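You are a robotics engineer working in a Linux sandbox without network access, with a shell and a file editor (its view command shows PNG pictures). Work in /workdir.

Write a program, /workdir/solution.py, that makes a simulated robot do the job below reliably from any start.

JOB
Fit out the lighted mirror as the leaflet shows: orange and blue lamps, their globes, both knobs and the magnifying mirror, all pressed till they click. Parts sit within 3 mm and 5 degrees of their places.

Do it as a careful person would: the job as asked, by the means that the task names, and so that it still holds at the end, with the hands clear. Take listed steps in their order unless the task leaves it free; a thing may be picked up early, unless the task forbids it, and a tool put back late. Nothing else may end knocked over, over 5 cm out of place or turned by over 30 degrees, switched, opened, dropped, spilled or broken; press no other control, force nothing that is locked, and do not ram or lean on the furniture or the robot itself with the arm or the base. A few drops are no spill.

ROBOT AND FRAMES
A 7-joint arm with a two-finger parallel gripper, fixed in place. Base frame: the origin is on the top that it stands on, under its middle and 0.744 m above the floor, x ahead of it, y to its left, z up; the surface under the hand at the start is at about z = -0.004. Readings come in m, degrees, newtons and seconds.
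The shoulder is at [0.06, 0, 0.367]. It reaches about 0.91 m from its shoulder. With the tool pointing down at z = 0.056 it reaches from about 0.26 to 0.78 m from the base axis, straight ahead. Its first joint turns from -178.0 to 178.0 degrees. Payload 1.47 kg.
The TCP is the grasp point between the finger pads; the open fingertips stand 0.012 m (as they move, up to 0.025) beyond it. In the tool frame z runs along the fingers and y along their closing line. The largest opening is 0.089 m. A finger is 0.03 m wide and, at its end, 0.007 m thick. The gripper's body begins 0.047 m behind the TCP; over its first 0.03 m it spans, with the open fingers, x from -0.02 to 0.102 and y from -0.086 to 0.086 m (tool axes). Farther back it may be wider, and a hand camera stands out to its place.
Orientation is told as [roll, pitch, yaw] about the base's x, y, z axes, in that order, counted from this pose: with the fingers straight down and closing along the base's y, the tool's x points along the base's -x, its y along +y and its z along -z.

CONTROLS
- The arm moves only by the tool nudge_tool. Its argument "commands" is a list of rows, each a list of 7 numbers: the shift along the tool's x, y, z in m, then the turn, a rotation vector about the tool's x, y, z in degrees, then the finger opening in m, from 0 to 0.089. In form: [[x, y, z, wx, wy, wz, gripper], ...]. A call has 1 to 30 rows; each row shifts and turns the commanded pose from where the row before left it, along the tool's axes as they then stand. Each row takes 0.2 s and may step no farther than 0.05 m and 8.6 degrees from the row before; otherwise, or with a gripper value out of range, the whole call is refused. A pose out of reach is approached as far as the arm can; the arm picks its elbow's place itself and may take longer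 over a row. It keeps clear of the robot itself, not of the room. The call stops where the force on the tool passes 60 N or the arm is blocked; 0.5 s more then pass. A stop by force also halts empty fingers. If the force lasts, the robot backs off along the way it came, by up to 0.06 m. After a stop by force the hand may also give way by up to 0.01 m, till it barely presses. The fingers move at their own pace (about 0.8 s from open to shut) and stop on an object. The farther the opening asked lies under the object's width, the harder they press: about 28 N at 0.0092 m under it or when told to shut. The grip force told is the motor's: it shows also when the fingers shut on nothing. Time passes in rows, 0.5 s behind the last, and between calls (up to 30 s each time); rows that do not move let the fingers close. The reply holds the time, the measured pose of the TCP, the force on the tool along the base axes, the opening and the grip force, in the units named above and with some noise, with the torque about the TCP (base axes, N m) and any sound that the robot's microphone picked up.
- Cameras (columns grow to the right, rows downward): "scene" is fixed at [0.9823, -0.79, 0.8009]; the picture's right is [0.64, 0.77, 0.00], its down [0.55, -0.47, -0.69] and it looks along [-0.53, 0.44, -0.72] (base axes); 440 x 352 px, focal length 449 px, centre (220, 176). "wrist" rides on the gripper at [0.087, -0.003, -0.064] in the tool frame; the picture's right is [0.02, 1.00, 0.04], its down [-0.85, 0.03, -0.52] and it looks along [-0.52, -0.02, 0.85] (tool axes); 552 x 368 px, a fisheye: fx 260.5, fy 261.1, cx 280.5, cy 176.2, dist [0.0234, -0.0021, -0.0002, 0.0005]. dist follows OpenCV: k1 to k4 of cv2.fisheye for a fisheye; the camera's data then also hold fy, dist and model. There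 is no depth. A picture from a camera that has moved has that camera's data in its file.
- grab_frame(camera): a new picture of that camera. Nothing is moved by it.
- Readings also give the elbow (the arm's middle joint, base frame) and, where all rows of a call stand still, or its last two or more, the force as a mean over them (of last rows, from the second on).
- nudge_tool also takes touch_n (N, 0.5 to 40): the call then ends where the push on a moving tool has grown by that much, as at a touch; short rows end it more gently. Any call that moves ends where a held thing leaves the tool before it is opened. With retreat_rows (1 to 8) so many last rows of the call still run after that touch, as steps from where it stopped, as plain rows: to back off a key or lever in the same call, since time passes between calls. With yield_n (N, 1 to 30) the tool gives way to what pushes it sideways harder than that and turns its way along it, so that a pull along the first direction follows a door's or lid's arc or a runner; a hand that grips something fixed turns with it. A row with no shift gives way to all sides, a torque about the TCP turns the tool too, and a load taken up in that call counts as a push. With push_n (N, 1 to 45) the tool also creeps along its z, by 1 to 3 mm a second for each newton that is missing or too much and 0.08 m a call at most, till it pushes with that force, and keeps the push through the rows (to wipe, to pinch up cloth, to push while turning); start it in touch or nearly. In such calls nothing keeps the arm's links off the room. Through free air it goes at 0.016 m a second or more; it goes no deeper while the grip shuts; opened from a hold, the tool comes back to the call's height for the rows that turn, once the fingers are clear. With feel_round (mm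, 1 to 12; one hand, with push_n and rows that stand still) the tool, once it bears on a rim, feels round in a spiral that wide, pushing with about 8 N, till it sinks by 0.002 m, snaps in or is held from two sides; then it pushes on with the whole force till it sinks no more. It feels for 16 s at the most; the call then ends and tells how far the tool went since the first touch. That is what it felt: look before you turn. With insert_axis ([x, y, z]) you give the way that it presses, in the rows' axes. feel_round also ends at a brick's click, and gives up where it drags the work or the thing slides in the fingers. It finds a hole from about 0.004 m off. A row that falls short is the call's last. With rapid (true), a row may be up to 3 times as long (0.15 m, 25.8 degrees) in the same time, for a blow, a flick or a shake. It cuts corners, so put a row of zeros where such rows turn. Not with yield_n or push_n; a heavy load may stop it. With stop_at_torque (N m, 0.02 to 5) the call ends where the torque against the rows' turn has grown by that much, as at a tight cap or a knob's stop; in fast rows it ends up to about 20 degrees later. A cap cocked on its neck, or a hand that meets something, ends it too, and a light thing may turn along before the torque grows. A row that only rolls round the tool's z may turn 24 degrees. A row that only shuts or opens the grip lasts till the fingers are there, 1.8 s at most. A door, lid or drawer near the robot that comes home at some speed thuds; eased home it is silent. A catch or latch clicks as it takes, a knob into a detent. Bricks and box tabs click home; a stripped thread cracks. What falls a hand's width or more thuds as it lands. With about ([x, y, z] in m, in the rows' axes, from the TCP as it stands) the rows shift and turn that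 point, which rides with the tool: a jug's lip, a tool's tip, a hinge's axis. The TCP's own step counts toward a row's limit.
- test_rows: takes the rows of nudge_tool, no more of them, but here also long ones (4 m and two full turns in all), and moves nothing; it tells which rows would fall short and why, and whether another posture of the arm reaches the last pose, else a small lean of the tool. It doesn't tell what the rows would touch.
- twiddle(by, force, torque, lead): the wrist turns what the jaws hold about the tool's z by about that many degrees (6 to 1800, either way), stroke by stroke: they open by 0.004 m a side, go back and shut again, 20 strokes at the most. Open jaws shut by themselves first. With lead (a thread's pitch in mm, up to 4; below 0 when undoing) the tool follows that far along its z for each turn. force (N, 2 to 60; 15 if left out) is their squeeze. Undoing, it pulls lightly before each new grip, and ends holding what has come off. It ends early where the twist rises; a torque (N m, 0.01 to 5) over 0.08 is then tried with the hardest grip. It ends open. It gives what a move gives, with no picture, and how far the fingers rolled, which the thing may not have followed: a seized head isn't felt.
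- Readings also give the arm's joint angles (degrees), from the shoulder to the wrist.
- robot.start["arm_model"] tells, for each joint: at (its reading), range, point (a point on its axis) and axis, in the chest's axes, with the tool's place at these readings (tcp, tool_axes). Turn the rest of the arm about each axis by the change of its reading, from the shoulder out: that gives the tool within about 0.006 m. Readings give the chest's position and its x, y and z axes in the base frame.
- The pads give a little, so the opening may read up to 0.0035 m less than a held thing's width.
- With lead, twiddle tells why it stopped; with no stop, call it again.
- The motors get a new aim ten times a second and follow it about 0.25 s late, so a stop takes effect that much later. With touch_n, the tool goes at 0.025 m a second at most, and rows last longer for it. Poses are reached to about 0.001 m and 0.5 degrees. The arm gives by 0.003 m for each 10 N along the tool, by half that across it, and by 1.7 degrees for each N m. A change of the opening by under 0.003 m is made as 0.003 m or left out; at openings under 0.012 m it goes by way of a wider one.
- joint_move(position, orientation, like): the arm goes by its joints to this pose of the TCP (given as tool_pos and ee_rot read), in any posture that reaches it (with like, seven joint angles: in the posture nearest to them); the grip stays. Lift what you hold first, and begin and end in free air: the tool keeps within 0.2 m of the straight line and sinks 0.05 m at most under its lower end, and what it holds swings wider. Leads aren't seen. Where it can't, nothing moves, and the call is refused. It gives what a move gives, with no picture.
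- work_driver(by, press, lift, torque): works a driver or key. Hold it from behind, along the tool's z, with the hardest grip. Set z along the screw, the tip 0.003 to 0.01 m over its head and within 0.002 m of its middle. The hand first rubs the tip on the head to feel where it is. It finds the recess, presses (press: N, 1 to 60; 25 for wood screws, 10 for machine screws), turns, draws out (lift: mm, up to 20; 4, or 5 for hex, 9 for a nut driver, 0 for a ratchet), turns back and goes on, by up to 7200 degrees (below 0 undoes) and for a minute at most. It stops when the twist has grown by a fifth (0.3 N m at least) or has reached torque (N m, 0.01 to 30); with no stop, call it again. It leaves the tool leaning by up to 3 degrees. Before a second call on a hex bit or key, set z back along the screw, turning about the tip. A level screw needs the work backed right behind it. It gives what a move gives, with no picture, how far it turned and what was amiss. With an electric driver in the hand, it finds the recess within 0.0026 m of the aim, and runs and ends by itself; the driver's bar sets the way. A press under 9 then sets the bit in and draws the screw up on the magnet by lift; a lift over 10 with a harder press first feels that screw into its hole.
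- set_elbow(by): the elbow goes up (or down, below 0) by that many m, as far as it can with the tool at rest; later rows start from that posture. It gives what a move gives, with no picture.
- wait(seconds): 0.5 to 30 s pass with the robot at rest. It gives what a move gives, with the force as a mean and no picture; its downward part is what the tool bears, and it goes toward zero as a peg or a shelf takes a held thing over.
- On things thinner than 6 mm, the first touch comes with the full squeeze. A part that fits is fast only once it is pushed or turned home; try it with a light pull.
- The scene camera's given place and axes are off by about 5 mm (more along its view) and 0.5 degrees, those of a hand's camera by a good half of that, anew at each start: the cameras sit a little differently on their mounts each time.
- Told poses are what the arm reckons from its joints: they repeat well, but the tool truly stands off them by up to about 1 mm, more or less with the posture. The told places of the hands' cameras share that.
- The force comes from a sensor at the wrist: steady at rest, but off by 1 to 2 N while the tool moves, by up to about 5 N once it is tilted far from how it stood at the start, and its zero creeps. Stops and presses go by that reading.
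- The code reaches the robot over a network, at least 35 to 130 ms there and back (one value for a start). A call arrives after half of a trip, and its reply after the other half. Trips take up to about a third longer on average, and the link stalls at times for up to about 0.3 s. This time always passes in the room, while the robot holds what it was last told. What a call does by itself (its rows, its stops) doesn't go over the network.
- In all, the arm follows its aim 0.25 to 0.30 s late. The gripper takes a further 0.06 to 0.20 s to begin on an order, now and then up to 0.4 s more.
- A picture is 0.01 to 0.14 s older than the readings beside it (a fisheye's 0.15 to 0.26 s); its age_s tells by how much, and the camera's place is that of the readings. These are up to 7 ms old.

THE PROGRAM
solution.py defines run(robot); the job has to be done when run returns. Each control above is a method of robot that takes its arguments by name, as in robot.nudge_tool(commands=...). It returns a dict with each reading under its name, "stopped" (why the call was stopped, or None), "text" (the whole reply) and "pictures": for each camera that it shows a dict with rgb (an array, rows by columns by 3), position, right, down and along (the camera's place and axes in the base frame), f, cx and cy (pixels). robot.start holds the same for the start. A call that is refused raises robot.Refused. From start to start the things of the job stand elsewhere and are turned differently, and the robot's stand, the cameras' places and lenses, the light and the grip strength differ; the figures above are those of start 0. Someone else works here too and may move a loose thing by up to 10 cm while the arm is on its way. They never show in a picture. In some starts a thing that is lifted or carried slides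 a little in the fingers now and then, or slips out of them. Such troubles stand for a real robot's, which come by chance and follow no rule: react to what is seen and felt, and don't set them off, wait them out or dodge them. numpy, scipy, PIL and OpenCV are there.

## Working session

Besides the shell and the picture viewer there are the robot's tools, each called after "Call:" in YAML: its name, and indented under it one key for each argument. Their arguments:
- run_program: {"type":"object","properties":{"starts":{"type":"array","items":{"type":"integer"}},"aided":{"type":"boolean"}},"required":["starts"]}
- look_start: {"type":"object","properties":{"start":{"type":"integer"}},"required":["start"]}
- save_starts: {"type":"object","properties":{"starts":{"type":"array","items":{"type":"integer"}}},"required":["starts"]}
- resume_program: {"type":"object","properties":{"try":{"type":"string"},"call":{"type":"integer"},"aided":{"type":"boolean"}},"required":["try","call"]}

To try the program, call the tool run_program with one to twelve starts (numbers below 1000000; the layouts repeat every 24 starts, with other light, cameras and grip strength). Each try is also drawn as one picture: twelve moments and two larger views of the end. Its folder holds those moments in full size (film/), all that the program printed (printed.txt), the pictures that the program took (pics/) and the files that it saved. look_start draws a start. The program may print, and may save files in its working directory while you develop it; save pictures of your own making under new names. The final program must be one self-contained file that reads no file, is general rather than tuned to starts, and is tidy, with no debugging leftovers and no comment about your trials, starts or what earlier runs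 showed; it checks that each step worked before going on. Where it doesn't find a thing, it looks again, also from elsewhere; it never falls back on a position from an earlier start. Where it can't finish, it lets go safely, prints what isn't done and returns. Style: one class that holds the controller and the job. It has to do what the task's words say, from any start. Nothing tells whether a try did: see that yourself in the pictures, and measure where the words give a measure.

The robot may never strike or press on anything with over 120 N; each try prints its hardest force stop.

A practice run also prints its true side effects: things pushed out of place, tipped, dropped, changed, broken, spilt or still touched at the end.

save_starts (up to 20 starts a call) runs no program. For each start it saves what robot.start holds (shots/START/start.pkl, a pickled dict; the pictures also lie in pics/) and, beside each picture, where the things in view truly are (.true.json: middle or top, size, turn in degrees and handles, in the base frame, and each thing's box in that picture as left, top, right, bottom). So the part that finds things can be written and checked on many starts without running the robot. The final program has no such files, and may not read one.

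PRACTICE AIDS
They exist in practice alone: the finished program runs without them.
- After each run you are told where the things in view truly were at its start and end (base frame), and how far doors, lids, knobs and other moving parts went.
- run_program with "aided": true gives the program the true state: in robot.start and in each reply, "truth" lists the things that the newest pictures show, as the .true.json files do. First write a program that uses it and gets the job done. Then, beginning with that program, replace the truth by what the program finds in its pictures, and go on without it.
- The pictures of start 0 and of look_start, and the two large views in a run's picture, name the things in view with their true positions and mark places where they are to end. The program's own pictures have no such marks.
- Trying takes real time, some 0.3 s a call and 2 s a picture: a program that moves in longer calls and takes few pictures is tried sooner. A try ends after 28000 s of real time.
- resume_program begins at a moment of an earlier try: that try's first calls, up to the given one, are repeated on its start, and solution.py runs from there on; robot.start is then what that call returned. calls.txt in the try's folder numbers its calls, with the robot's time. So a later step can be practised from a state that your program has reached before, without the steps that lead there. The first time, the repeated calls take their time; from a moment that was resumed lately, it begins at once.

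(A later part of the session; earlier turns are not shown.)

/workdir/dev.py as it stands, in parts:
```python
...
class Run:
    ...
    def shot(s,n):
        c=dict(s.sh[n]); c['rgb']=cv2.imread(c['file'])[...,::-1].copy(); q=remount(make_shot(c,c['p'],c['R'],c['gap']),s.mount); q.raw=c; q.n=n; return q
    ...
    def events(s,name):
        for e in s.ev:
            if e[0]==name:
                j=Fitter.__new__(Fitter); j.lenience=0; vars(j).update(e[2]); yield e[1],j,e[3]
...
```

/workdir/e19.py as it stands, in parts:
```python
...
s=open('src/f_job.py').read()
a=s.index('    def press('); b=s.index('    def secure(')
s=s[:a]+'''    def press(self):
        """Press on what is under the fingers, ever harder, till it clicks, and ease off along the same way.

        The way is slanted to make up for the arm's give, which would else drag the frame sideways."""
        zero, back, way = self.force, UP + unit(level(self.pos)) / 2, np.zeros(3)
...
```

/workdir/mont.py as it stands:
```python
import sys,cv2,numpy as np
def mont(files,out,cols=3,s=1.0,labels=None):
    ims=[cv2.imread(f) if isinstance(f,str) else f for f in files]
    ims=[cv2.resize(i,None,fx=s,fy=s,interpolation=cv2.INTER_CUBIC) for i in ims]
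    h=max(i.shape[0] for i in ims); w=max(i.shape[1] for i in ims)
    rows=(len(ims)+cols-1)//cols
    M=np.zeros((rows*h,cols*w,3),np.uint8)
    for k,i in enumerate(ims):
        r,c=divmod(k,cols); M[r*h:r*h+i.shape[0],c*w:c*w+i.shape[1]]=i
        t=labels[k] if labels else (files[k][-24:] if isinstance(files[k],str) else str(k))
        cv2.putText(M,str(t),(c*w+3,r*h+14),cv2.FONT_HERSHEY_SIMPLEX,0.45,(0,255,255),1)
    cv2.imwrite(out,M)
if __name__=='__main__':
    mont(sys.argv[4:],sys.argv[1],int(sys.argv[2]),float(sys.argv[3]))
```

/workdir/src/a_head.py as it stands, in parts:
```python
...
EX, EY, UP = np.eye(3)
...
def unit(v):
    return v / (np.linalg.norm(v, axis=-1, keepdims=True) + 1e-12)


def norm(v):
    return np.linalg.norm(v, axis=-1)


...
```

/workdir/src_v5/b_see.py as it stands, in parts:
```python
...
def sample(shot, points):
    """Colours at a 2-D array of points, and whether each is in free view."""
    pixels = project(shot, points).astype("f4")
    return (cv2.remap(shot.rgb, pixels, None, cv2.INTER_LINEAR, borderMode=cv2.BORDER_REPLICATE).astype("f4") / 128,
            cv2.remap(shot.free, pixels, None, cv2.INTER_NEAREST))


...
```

Call:
run_program:
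  starts: [55,56,57,58,59,62,63,65]

```text
start 55: the program ran to its end; ended at 1763 s after 1186 calls; force stops 0; side effects: none; picture: runs/048_start55/film.png
truly, at the start (base frame, m): mirror frame middle [0.457, -0.356, 0.017], turned 91.0 degrees; warm lamp middle [0.425, -0.007, -0.001], turned -37.0 degrees; lamp globe middle [0.266, -0.597, 0.012], turned -120.0 degrees; cool lamp middle [0.47, -0.059, 0.006], turned 53.0 degrees; lamp globe middle [0.191, -0.666, 0.012], turned -155.0 degrees; warm lamp middle [0.504, -0.163, 0.006], turned 101.0 degrees; lamp globe middle [0.375, -0.659, 0.02], turned -160.0 degrees; cool lamp middle [0.554, -0.185, 0.006], turned -113.0 degrees; lamp globe middle [0.478, -0.572, 0.02], turned 21.0 degrees; cool lamp middle [0.631, 0.013, -0.001], turned -36.0 degrees; lamp globe middle [0.544, -0.549, 0.02], turned -95.0 degrees; warm lamp middle [0.478, 0.066, -0.001], turned 141.0 degrees; lamp globe middle [0.375, -0.535, 0.02], turned 45.0 degrees; cool lamp middle [0.397, -0.048, 0.006], turned 76.0 degrees; lamp globe middle [0.3, -0.44, 0.02], turned 179.0 degrees; warm lamp middle [0.56, 0.018, -0.001], turned -73.0 degrees
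truly, at the end (base frame, m): mirror frame middle [0.458, -0.357, 0.017], turned 91.0 degrees; warm lamp middle [0.368, -0.255, 0.041], turned 31.0 degrees; lamp globe middle [0.501, -0.459, 0.046], turned -102.0 degrees; cool lamp middle [0.369, -0.323, 0.041], turned -34.0 degrees; lamp globe middle [0.436, -0.46, 0.046], turned -146.0 degrees; warm lamp middle [0.37, -0.461, 0.041], turned 90.0 degrees; lamp globe middle [0.37, -0.461, 0.046], turned 149.0 degrees; cool lamp middle [0.37, -0.392, 0.041], turned 94.0 degrees; lamp globe middle [0.37, -0.392, 0.046], turned 33.0 degrees; cool lamp middle [0.433, -0.255, 0.041], turned -63.0 degrees; lamp globe middle [0.369, -0.323, 0.046], turned -125.0 degrees; lamp globe middle [0.368, -0.255, 0.046], turned 61.0 degrees; cool lamp middle [0.436, -0.46, 0.041], turned 107.0 degrees; lamp globe middle [0.433, -0.255, 0.046], turned -167.0 degrees; warm lamp middle [0.501, -0.459, 0.041], turned 36.0 degrees; lamp globe middle [0.499, -0.254, 0.046], turned 113.0 degrees
All parts are fitted.
calls 1186 secs 2675

start 56: the program ran to its end; ended at 2054 s after 1339 calls; force stops 0; side effects: none; picture: runs/048_start56/film.png
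truly, at the start (base frame, m): mirror frame middle [0.406, -0.394, 0.025], turned 90.0 degrees; warm lamp middle [0.312, -0.084, 0.013], turned 30.0 degrees; lamp globe middle [0.338, -0.726, 0.028], turned 45.0 degrees; cool lamp middle [0.329, -0.216, 0.013], turned 111.0 degrees; lamp globe middle [0.509, -0.615, 0.028], turned 14.0 degrees; warm lamp middle [0.571, -0.142, 0.013], turned 108.0 degrees; lamp globe middle [0.487, -0.684, 0.028], turned 162.0 degrees; cool lamp middle [0.527, 0.011, 0.005], turned 151.0 degrees; lamp globe middle [0.392, -0.604, 0.028], turned -51.0 degrees; cool lamp middle [0.362, -0.014, 0.005], turned 106.0 degrees; lamp globe middle [0.104, -0.632, 0.02], turned -78.0 degrees; warm lamp middle [0.399, -0.173, 0.013], turned 18.0 degrees; lamp globe middle [0.326, -0.65, 0.028], turned -21.0 degrees; cool lamp middle [0.509, -0.039, 0.005], turned 79.0 degrees; lamp globe middle [0.255, -0.729, 0.028], turned -156.0 degrees; warm lamp middle [0.276, -0.211, 0.013], turned 131.0 degrees
truly, at the end (base frame, m): mirror frame middle [0.407, -0.395, 0.025], turned 89.0 degrees; lamp globe middle [0.451, -0.504, 0.056], turned 50.0 degrees; cool lamp middle [0.312, -0.43, 0.05], turned -15.0 degrees; lamp globe middle [0.381, -0.504, 0.056], turned -20.0 degrees; warm lamp middle [0.451, -0.504, 0.05], turned 28.0 degrees; lamp globe middle [0.312, -0.503, 0.056], turned 60.0 degrees; cool lamp middle [0.383, -0.285, 0.05], turned 48.0 degrees; lamp globe middle [0.312, -0.43, 0.056], turned -45.0 degrees; cool lamp middle [0.381, -0.504, 0.05], turned 116.0 degrees; lamp globe middle [0.313, -0.357, 0.056], turned -45.0 degrees; warm lamp middle [0.312, -0.503, 0.05], turned 56.0 degrees; lamp globe middle [0.314, -0.284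, 0.056], turned -9.0 degrees; cool lamp middle [0.313, -0.357, 0.05], turned -12.0 degrees; lamp globe middle [0.383, -0.285, 0.056], turned -111.0 degrees; warm lamp middle [0.314, -0.284, 0.05], turned 34.0 degrees; lamp globe middle [0.453, -0.285, 0.056], turned -66.0 degrees
Trouble with the globe: there is no room for the fingers.
All parts are fitted.
calls 1339 secs 3140

start 57: the program ran to its end; ended at 1931 s after 1256 calls; force stops 0; side effects: none; picture: runs/048_start57/film.png
truly, at the start (base frame, m): mirror frame middle [0.375, -0.394, 0.025], turned 87.0 degrees; warm lamp middle [0.278, -0.173, 0.014], turned -169.0 degrees; lamp globe middle [0.269, -0.553, 0.028], turned 89.0 degrees; cool lamp middle [0.462, -0.201, 0.014], turned 118.0 degrees; lamp globe middle [0.485, -0.589, 0.028], turned 27.0 degrees; warm lamp middle [0.367, -0.225, 0.014], turned 73.0 degrees; lamp globe middle [0.402, -0.65, 0.028], turned 102.0 degrees; cool lamp middle [0.352, -0.118, 0.014], turned 79.0 degrees; lamp globe middle [0.406, -0.58, 0.028], turned -50.0 degrees; cool lamp middle [0.237, -0.039, 0.007], turned 84.0 degrees; lamp globe middle [0.12, -0.67, 0.02], turned -77.0 degrees; warm lamp middle [0.303, -0.093, 0.014], turned -18.0 degrees; lamp globe middle [0.334, -0.583, 0.028], turned 56.0 degrees; cool lamp middle [0.292, -0.129, 0.014], turned 82.0 degrees; lamp globe middle [0.315, -0.739, 0.02], turned -171.0 degrees; warm lamp middle [0.533, -0.128, 0.01], turned 27.0 degrees
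truly, at the end (base frame, m): mirror frame middle [0.375, -0.394, 0.025], turned 87.0 degrees; warm lamp middle [0.281, -0.494, 0.049], turned 16.0 degrees; lamp globe middle [0.412, -0.5, 0.054], turned 81.0 degrees; cool lamp middle [0.284, -0.425, 0.049], turned -109.0 degrees; lamp globe middle [0.347, -0.497, 0.054], turned 21.0 degrees; lamp globe middle [0.281, -0.494, 0.054], turned 96.0 degrees; cool lamp middle [0.287, -0.356, 0.049], turned 12.0 degrees; lamp globe middle [0.284, -0.425, 0.054], turned -40.0 degrees; lamp globe middle [0.287, -0.356, 0.054], turned -77.0 degrees; warm lamp middle [0.412, -0.5, 0.049], turned 33.0 degrees; cool lamp middle [0.347, -0.497, 0.049], turned 62.0 degrees; warm lamp middle [0.422, -0.293, 0.049], turned 71.0 degrees; lamp globe middle [0.422, -0.293, 0.054], turned 143.0 degrees; dimmer knob middle [0.459, -0.478, 0.04], turned 41.0 degrees; tone knob middle [0.462, -0.417, 0.04], turned -11.0 degrees; magnifying mirror middle [0.469, -0.342, 0.042], turned -164.0 degrees
All parts are fitted.
calls 1256 secs 2864

start 58: the program ran to its end; ended at 1807 s after 1194 calls; force stops 0; side effects: none; picture: runs/048_start58/film.png
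truly, at the start (base frame, m): mirror frame middle [0.459, -0.312, 0.025], turned 95.0 degrees; warm lamp middle [0.519, -0.055, 0.014], turned -25.0 degrees; lamp globe middle [0.573, -0.605, 0.027], turned 161.0 degrees; cool lamp middle [0.522, -0.084, 0.014], turned 109.0 degrees; lamp globe middle [0.574, -0.556, 0.027], turned 142.0 degrees; warm lamp middle [0.494, 0.067, 0.006], turned 47.0 degrees; lamp globe middle [0.494, -0.578, 0.027], turned -122.0 degrees; cool lamp middle [0.327, 0.074, 0.006], turned -162.0 degrees; lamp globe middle [0.489, -0.509, 0.027], turned -94.0 degrees; cool lamp middle [0.415, 0.055, 0.006], turned 121.0 degrees; lamp globe middle [0.301, -0.494, 0.027], turned -47.0 degrees; warm lamp middle [0.554, 0.099, 0.006], turned 120.0 degrees; lamp globe middle [0.302, -0.354, 0.027], turned -150.0 degrees; cool lamp middle [0.327, -0.078, 0.014], turned 122.0 degrees; lamp globe middle [0.277, -0.598, 0.02], turned 24.0 degrees; warm lamp middle [0.382, 0.036, 0.006], turned -65.0 degrees
truly, at the end (base frame, m): mirror frame middle [0.46, -0.312, 0.025], turned 95.0 degrees; warm lamp middle [0.379, -0.422, 0.048], turned 11.0 degrees; lamp globe middle [0.51, -0.412, 0.054], turned 156.0 degrees; cool lamp middle [0.374, -0.354, 0.048], turned -79.0 degrees; lamp globe middle [0.445, -0.417, 0.054], turned 160.0 degrees; warm lamp middle [0.51, -0.412, 0.048], turned 36.0 degrees; lamp globe middle [0.379, -0.422, 0.054], turned -136.0 degrees; cool lamp middle [0.428, -0.211, 0.048], turned 63.0 degrees; lamp globe middle [0.374, -0.354, 0.054], turned -83.0 degrees; cool lamp middle [0.445, -0.417, 0.048], turned 68.0 degrees; lamp globe middle [0.368, -0.285, 0.054], turned -32.0 degrees; warm lamp middle [0.494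, -0.206, 0.048], turned -132.0 degrees; lamp globe middle [0.363, -0.217, 0.054], turned -127.0 degrees; cool lamp middle [0.368, -0.285, 0.048], turned 12.0 degrees; lamp globe middle [0.428, -0.211, 0.054], turned 79.0 degrees; warm lamp middle [0.363, -0.217, 0.048], turned 85.0 degrees
All parts are fitted.
calls 1194 secs 2662

start 59: the program ran to its end; ended at 1925 s after 1259 calls; force stops 0; side effects: none; picture: runs/048_start59/film.png
truly, at the start (base frame, m): mirror frame middle [0.431, -0.359, 0.02], turned 96.0 degrees; warm lamp middle [0.532, -0.006, 0.001], turned 140.0 degrees; lamp globe middle [0.565, -0.665, 0.022], turned -163.0 degrees; cool lamp middle [0.534, -0.122, 0.009], turned -36.0 degrees; lamp globe middle [0.563, -0.526, 0.022], turned -142.0 degrees; warm lamp middle [0.577, -0.175, 0.001], turned -31.0 degrees; lamp globe middle [0.234, -0.693, 0.015], turned 22.0 degrees; cool lamp middle [0.341, -0.184, 0.009], turned 92.0 degrees; lamp globe middle [0.471, -0.558, 0.022], turned 143.0 degrees; cool lamp middle [0.371, 0.052, 0.001], turned 84.0 degrees; lamp globe middle [0.28, -0.486, 0.022], turned -103.0 degrees; warm lamp middle [0.499, -0.174, 0.009], turned 30.0 degrees; lamp globe middle [0.266, -0.378, 0.022], turned 161.0 degrees; cool lamp middle [0.495, -0.004, 0.001], turned -160.0 degrees; lamp globe middle [0.373, -0.637, 0.022], turned -116.0 degrees; warm lamp middle [0.528, 0.029, 0.001], turned 120.0 degrees
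truly, at the end (base frame, m): mirror frame middle [0.431, -0.359, 0.02], turned 96.0 degrees; warm lamp middle [0.485, -0.459, 0.044], turned 68.0 degrees; lamp globe middle [0.485, -0.459, 0.049], turned -151.0 degrees; lamp globe middle [0.419, -0.466, 0.049], turned -173.0 degrees; lamp globe middle [0.353, -0.473, 0.049], turned 28.0 degrees; cool lamp middle [0.345, -0.404, 0.044], turned -11.0 degrees; lamp globe middle [0.345, -0.404, 0.049], turned 122.0 degrees; cool lamp middle [0.419, -0.466, 0.044], turned 47.0 degrees; lamp globe middle [0.338, -0.334, 0.049], turned -91.0 degrees; warm lamp middle [0.353, -0.473, 0.044], turned 56.0 degrees; cool lamp middle [0.338, -0.334, 0.044], turned 109.0 degrees; warm lamp middle [0.463, -0.251, 0.044], turned -131.0 degrees; lamp globe middle [0.463, -0.251, 0.049], turned 64.0 degrees; dimmer knob middle [0.529, -0.43, 0.035], turned -127.0 degrees; tone knob middle [0.522, -0.369, 0.035], turned 37.0 degrees; magnifying mirror middle [0.518, -0.293, 0.037], turned 46.0 degrees
Trouble with the blue lamp: the fingers didn't close on the part.
All parts are fitted.
calls 1259 secs 2848

start 62: the program ran to its end; ended at 1916 s after 1267 calls; force stops 0; side effects: none; picture: runs/048_start62/film.png
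truly, at the start (base frame, m): mirror frame middle [0.507, -0.373, 0.022], turned 93.0 degrees; warm lamp middle [0.566, 0.051, 0.002], turned 5.0 degrees; lamp globe middle [0.639, -0.611, 0.024], turned -92.0 degrees; cool lamp middle [0.617, 0.033, 0.002], turned 84.0 degrees; lamp globe middle [0.415, -0.549, 0.024], turned 115.0 degrees; warm lamp middle [0.404, -0.071, 0.01], turned -12.0 degrees; lamp globe middle [0.534, -0.654, 0.024], turned 74.0 degrees; cool lamp middle [0.479, 0.057, 0.002], turned 140.0 degrees; lamp globe middle [0.535, -0.587, 0.024], turned -60.0 degrees; cool lamp middle [0.418, 0.041, 0.002], turned -165.0 degrees; lamp globe middle [0.466, -0.636, 0.024], turned 11.0 degrees; warm lamp middle [0.56, -0.197, 0.01], turned 159.0 degrees; lamp globe middle [0.352, -0.335, 0.024], turned -60.0 degrees; cool lamp middle [0.482, -0.042, 0.01], turned -98.0 degrees; lamp globe middle [0.345, -0.446, 0.024], turned 65.0 degrees; warm lamp middle [0.51, -0.12, 0.01], turned -120.0 degrees
truly, at the end (base frame, m): mirror frame middle [0.507, -0.373, 0.022], turned 92.0 degrees; warm lamp middle [0.546, -0.264, 0.046], turned 153.0 degrees; lamp globe middle [0.555, -0.478, 0.052], turned -84.0 degrees; cool lamp middle [0.413, -0.341, 0.046], turned 131.0 degrees; lamp globe middle [0.487, -0.481, 0.052], turned 133.0 degrees; warm lamp middle [0.555, -0.478, 0.046], turned 37.0 degrees; lamp globe middle [0.419, -0.484, 0.052], turned 55.0 degrees; lamp globe middle [0.416, -0.413, 0.052], turned -61.0 degrees; cool lamp middle [0.487, -0.481, 0.046], turned 85.0 degrees; lamp globe middle [0.413, -0.341, 0.052], turned 8.0 degrees; warm lamp middle [0.419, -0.484, 0.046], turned 94.0 degrees; cool lamp middle [0.416, -0.413, 0.046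], turned 78.0 degrees; lamp globe middle [0.546, -0.264, 0.052], turned 155.0 degrees; dimmer knob middle [0.602, -0.452, 0.037], turned -100.0 degrees; tone knob middle [0.599, -0.389, 0.037], turned 150.0 degrees; magnifying mirror middle [0.6, -0.31, 0.039], turned -147.0 degrees
Trouble with the orange lamp: the fingers didn't close on the part.
All parts are fitted.
calls 1267 secs 2881

start 63: the program ran to its end; ended at 2170 s after 1397 calls; force stops 0; side effects: none; picture: runs/048_start63/film.png
truly, at the start (base frame, m): mirror frame middle [0.564, 0.017, 0.022], turned 135.0 degrees; warm lamp middle [0.332, 0.362, 0.004], turned -15.0 degrees; lamp globe middle [0.84, -0.113, 0.025], turned -67.0 degrees; cool lamp middle [0.285, 0.295, 0.004], turned 7.0 degrees; lamp globe middle [0.76, -0.042, 0.025], turned 1.0 degrees; warm lamp middle [0.196, 0.148, 0.004], turned -18.0 degrees; lamp globe middle [0.701, -0.267, 0.025], turned -87.0 degrees; cool lamp middle [0.302, 0.218, 0.011], turned 59.0 degrees; lamp globe middle [0.568, -0.214, 0.025], turned -44.0 degrees; cool lamp middle [0.417, 0.394, 0.004], turned -32.0 degrees; lamp globe middle [0.762, -0.205, 0.025], turned 175.0 degrees; warm lamp middle [0.442, 0.26, 0.011], turned -174.0 degrees; lamp globe middle [0.725, -0.152, 0.025], turned -11.0 degrees; cool lamp middle [0.477, 0.186, 0.011], turned 106.0 degrees; lamp globe middle [0.647, -0.256, 0.025], turned -83.0 degrees; warm lamp middle [0.532, 0.236, 0.011], turned -53.0 degrees
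truly, at the end (base frame, m): mirror frame middle [0.564, 0.017, 0.022], turned 135.0 degrees; warm lamp middle [0.52, 0.121, 0.046], turned -159.0 degrees; lamp globe middle [0.669, -0.027, 0.052], turned -93.0 degrees; cool lamp middle [0.622, -0.074, 0.046], turned 108.0 degrees; lamp globe middle [0.622, -0.074, 0.052], turned -38.0 degrees; warm lamp middle [0.669, -0.027, 0.046], turned 87.0 degrees; lamp globe middle [0.575, -0.122, 0.052], turned -72.0 degrees; cool lamp middle [0.475, -0.023, 0.046], turned 36.0 degrees; lamp globe middle [0.525, -0.073, 0.052], turned -51.0 degrees; cool lamp middle [0.473, 0.074, 0.046], turned 132.0 degrees; lamp globe middle [0.475, -0.023, 0.052], turned -179.0 degrees; warm lamp middle [0.426, 0.026, 0.046], turned 110.0 degrees; lamp globe middle [0.426, 0.026, 0.052], turned -15.0 degrees; cool lamp middle [0.525, -0.073, 0.046], turned 129.0 degrees; lamp globe middle [0.473, 0.074, 0.052], turned -51.0 degrees; warm lamp middle [0.575, -0.122, 0.046], turned 49.0 degrees
Trouble with the orange lamp: the fingers didn't close on the part.
All parts are fitted.
calls 1397 secs 3174

start 65: the program ran to its end; ended at 2028 s after 1292 calls; force stops 0; side effects: none; picture: runs/048_start65/film.png
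truly, at the start (base frame, m): mirror frame middle [0.39, -0.394, 0.021], turned 86.0 degrees; warm lamp middle [0.449, 0.031, 0.003], turned -21.0 degrees; lamp globe middle [0.457, -0.691, 0.023], turned 86.0 degrees; cool lamp middle [0.516, -0.178, 0.01], turned -46.0 degrees; lamp globe middle [0.447, -0.618, 0.023], turned -128.0 degrees; warm lamp middle [0.241, -0.211, 0.01], turned -127.0 degrees; lamp globe middle [0.41, -0.67, 0.023], turned 31.0 degrees; cool lamp middle [0.377, 0.004, 0.003], turned 152.0 degrees; lamp globe middle [0.142, -0.653, 0.016], turned 63.0 degrees; cool lamp middle [0.46, -0.049, 0.003], turned 18.0 degrees; lamp globe middle [0.352, -0.662, 0.023], turned 135.0 degrees; warm lamp middle [0.542, -0.021, 0.003], turned 69.0 degrees; lamp globe middle [0.313, -0.554, 0.023], turned -29.0 degrees; cool lamp middle [0.344, -0.219, 0.01], turned -135.0 degrees; lamp globe middle [0.212, -0.648, 0.023], turned -26.0 degrees; warm lamp middle [0.375, -0.052, 0.003], turned -109.0 degrees
truly, at the end (base frame, m): mirror frame middle [0.39, -0.395, 0.021], turned 87.0 degrees; lamp globe middle [0.425, -0.499, 0.05], turned 64.0 degrees; cool lamp middle [0.304, -0.356, 0.044], turned -98.0 degrees; lamp globe middle [0.36, -0.495, 0.05], turned -121.0 degrees; warm lamp middle [0.296, -0.492, 0.044], turned 31.0 degrees; lamp globe middle [0.296, -0.492, 0.05], turned 15.0 degrees; cool lamp middle [0.373, -0.292, 0.044], turned 85.0 degrees; lamp globe middle [0.3, -0.424, 0.05], turned 81.0 degrees; cool lamp middle [0.36, -0.495, 0.044], turned 71.0 degrees; lamp globe middle [0.304, -0.356, 0.05], turned 129.0 degrees; warm lamp middle [0.425, -0.499, 0.044], turned 56.0 degrees; lamp globe middle [0.308, -0.288, 0.05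], turned -3.0 degrees; cool lamp middle [0.3, -0.424, 0.044], turned -11.0 degrees; lamp globe middle [0.373, -0.292, 0.05], turned 10.0 degrees; warm lamp middle [0.308, -0.288, 0.044], turned -130.0 degrees; lamp globe middle [0.437, -0.296, 0.05], turned 160.0 degrees
All parts are fitted.
calls 1292 secs 2858
```

```bash
cd /workdir; grep -c "leant" runs/048_*/log.txt | tr '\n' ' ' | sed 's/runs.048_start//g; s/.log.txt//g'; echo; grep -c "REFUSED" runs/048_*/log.txt | tr '\n' ' ' | sed 's/runs.048_start//g; s/.log.txt//g'; echo; for s in 59 62 63; do grep -B22 -A90 "! take" runs/048_start$s/log.txt | grep "< locate\|> take\|fit fit_part\|! take\|nudge.* g\(0\|[0-9]\|1[0-9]\)\.[0-9]" | sed -E 's/ +/ /g; s/l0.00.*//' | cut -c1-110 | head -11; done
```

```text
55:0 56:0 57:0 58:0 59:0 62:0 63:0 65:0 
55:0 56:0 57:0 58:0 59:0 62:0 63:0 65:0 
 493 1144 < locate [blue lamp@[ 363.9 -191.9 9.3] ax[100 0 0] s0.84 
 499 1159 fit fit_part [-0.2 -0.7 0.2] 0.0deg s0.78
 499 1160 fit fit_part [-0.1 -0.3 0. ] 0.0deg s0.84
 499 1160 > take [ 378.6 -192.1 31.7] arr blue lamp@[-3.9 0. 26.6] ax[ 91 0 -42] s0.00 
 502 1165 . nudge [ 378.9 -192. 31.7] F [0.5 1. 1.4] g0.0 
 503 1166 ! take the fingers didn't close on the part
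 529 1221 < locate [blue lamp@[ 415. -203.1 9.3] ax[100 -3 0] s0.81 
 533 1229 fit fit_part [-0.3 -0.2 -0.1] 0.0deg s0.84
 533 1230 fit fit_part [-0.1 -0.1 0. ] 0.0deg s0.83
 533 1230 > take [ 414.8 -203.2 27.1] arr blue lamp@[ 0. 0. 17.9] ax[ 0 -100 0] s0.00 
 401 1013 < locate [orange lamp@[565.5 50.7 2.4] ax[ 17 -98 0] s0.84 
 405 1022 fit fit_part [0.2 0.3 0.3] 0.0deg s0.68
 405 1022 fit fit_part [0. 0.1 0. ] 0.0deg s0.82
 405 1022 > take [567.8 37.9 27.4] arr orange lamp@[-1.3 0. 28.2] ax[ 91 0 -42] s0.00 
 408 1027 . nudge [568.3 38.4 27.7] F [ 0.1 -0.1 1.1] g0.0 stops so far: 1
 409 1028 ! take the fingers didn't close on the part
 433 1081 < locate [orange lamp@[621.7 95. 2.4] ax[ 6 -100 0] s0.82 
 437 1092 fit fit_part [0.4 0.4 0.6] 0.0deg s0.72
 437 1092 fit fit_part [0.1 0.1 0. ] 0.0deg s0.81
 437 1092 > take [622.6 79.8 24.7] arr orange lamp@[-4.5 0. 26.7] ax[ 91 0 -42] s0.00 
 440 1097 . nudge [623. 79.4 24.8] F [-0.2 -0.2 0.7] g14.0 stops so far: 1
 431 1021 < locate [orange lamp@[331.1 360.8 3.7] ax[-17 -99 0] s0.79 
 436 1032 fit fit_part [0.1 0.6 0.8] 0.0deg s0.75
 436 1032 fit fit_part [0. 0.1 0. ] 0.0deg s0.80
 436 1032 > take [328.7 346.1 26.1] arr orange lamp@[-4.1 -0. 26.6] ax[ 91 0 -42] s0.00 
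 439 1037 . nudge [328.4 345.9 26.7] F [0.2 0.2 0.5] g0.0 
 440 1038 ! take the fingers didn't close on the part
 466 1100 < locate [orange lamp@[376.4 425.5 3.7] ax[-30 -95 0] s0.79 
 471 1111 fit fit_part [-0. 0.6 0.7] 0.0deg s0.73
 471 1111 fit fit_part [-0. 0.1 0. ] 0.0deg s0.79
 471 1111 > take [371.8 411.4 26.1] arr orange lamp@[-4.1 0. 26.6] ax[ 91 0 -42] s0.00 
 474 1115 . nudge [371.7 411.4 25.9] F [-0.2 0.4 0.8] g13.5 
```

```bash
cd /workdir; for f in runs/048_*/log.txt; do grep -m1 -B3 "stops so far" $f | sed -E 's/ +/ /g' | cut -c1-220; done; cat runs/048_*/log.txt | grep " \. " | sed -E 's/.* g[0-9.]+ //; s/\[[^]]*\]//; s/STOP//; s/stops so far: [0-9]+//; s/[0-9.]+/N/g; s/ +/ /g' | sort | uniq -c | sort -rn | head; grep -h "DQ" runs/048_*/log.txt | sed -E 's/ +/ /g' | cut -c1-120 | head -8
```

```text
 381 977 . nudge [ 554.5 -477.9 88.5] F [ 0.5 0.7 25.9] g0.0 
 382 980 . nudge [ 554.1 -477.5 88.3] F [ 0.3 0.1 30.4] g0.0 
 383 983 . nudge [ 553.7 -477.3 88.3] F [ 0.2 0.6 34.1] g0.0 
 384 988 . nudge [ 553.2 -476.4 87.7] F [-1.5 1.6 4.1] g0.0 STOP heard: snap stops so far: 1 stopped in row 4: the arm was blocked; the commanded pose is now the measured one
   6776  
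    135  heard: snap
     55  out of reach, approached as far as the arm can: row N (row N: the arm is stretched; short by N m and N degrees)
     15  heard: snap 
     15  DQN 
      8  out of reach, approached as far as the arm can: row N (row N: the arm is stretched; short by N m and N degrees) 
      2  heard: snap stopped in row N: the arm was blocked; the commanded pose is now the measured one
 129 177 . joint [ 427.7 -188.2 215.8] F [0.3 0. 0.4] g88.7 [ -6 0 -18 135 -5 46 128] DQ18 
 130 178 . joint [ 427.9 -188.3 216. ] F [-0.4 0.1 0.2] g88.7 [ -6 0 -18 135 -5 46 128] DQ18 
 208 265 . joint [336.4 -48.7 196.1] F [-1.6 0.3 0.8] g88.7 [-21 -2 16 142 -6 66 126] DQ17 
 209 266 . joint [340.3 30.4 198.2] F [-1.5 -0.3 0.6] g88.7 [-12 0 25 139 -9 69 168] DQ25 
 210 267 . joint [340.3 30.1 198.2] F [-1.5 -0.3 0.7] g88.7 [-12 0 25 139 -9 69 168] DQ25 
 5 8 . joint [ 483.4 -282.8 460.2] F [-0.1 0.2 -0.1] g88.9 [-16 -2 -17 100 0 72 -3] DQ17 
 6 9 . joint [ 483.5 -282.5 460.2] F [-0.2 0.3 -0.3] g88.9 [-16 -2 -17 100 0 72 -3] DQ17 
 203 266 . joint [ 291.7 -134.4 189.8] F [-0.4 0.3 0.3] g88.9 [-38 0 13 141 -6 69 84] DQ24 
```

```bash
cd /workdir; cat > t83.py <<'E'
from dev import *
ims=[]
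for st in (55,56,57,58,59,62,63,65):
    r=Run(f'048_start{st}'); n,j,a=next(r.events('fit_next')); L=(j.cloud-j.frame.pos)@j.frame.rot; P=j.cloud[(L[:,2]>.05)&(abs(L[:,0])<.26)&(L[:,1]>.2)]
    c=P.mean(0); nn=np.linalg.svd(P-c)[2][2]; nn*=np.sign(nn[2]); x=unit(np.cross(UP,nn)); y=np.cross(nn,x)
    g=c+np.linspace(-.24,.24,400)[None,:,None]*x+np.linspace(.14,-.18,266)[:,None,None]*y
    S=[r.shot(k) for k in list(r.sh)[:60:3]]; s=max(S,key=lambda s:sample(s,g[::20,::20])[1].mean()*2+unit(s.pos-c)@nn-norm(s.pos-c))
    ims.append((sample(s,g)[0]-8).clip(0,255).astype('u1')[...,::-1].copy())
mont(ims,'v/a.png',4)
E
python3 t83.py
```

```text
(no output)
```

View /workdir/v/a.png

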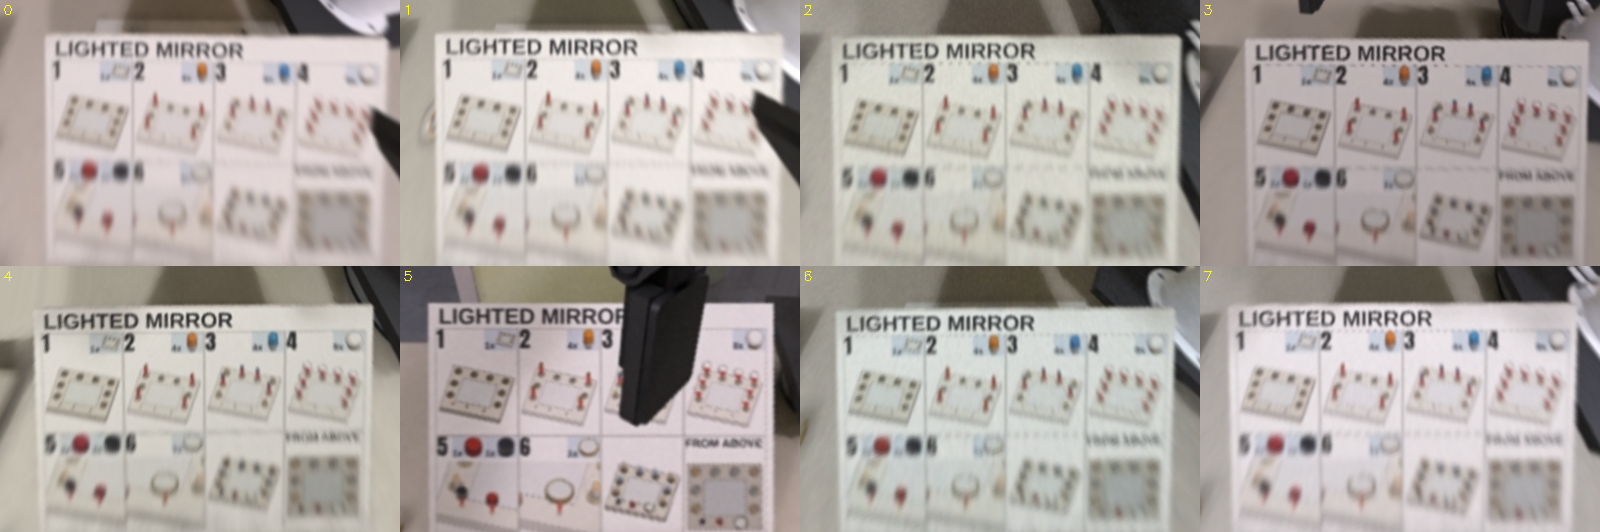

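```bash
cd /workdir; cat src/*.py > clean_v3.py; python3 -m py_compile clean_v3.py; python3 -m pyflakes clean_v3.py 2>&1 | head -3
```

```text
python3.13: No module named pyflakes
```

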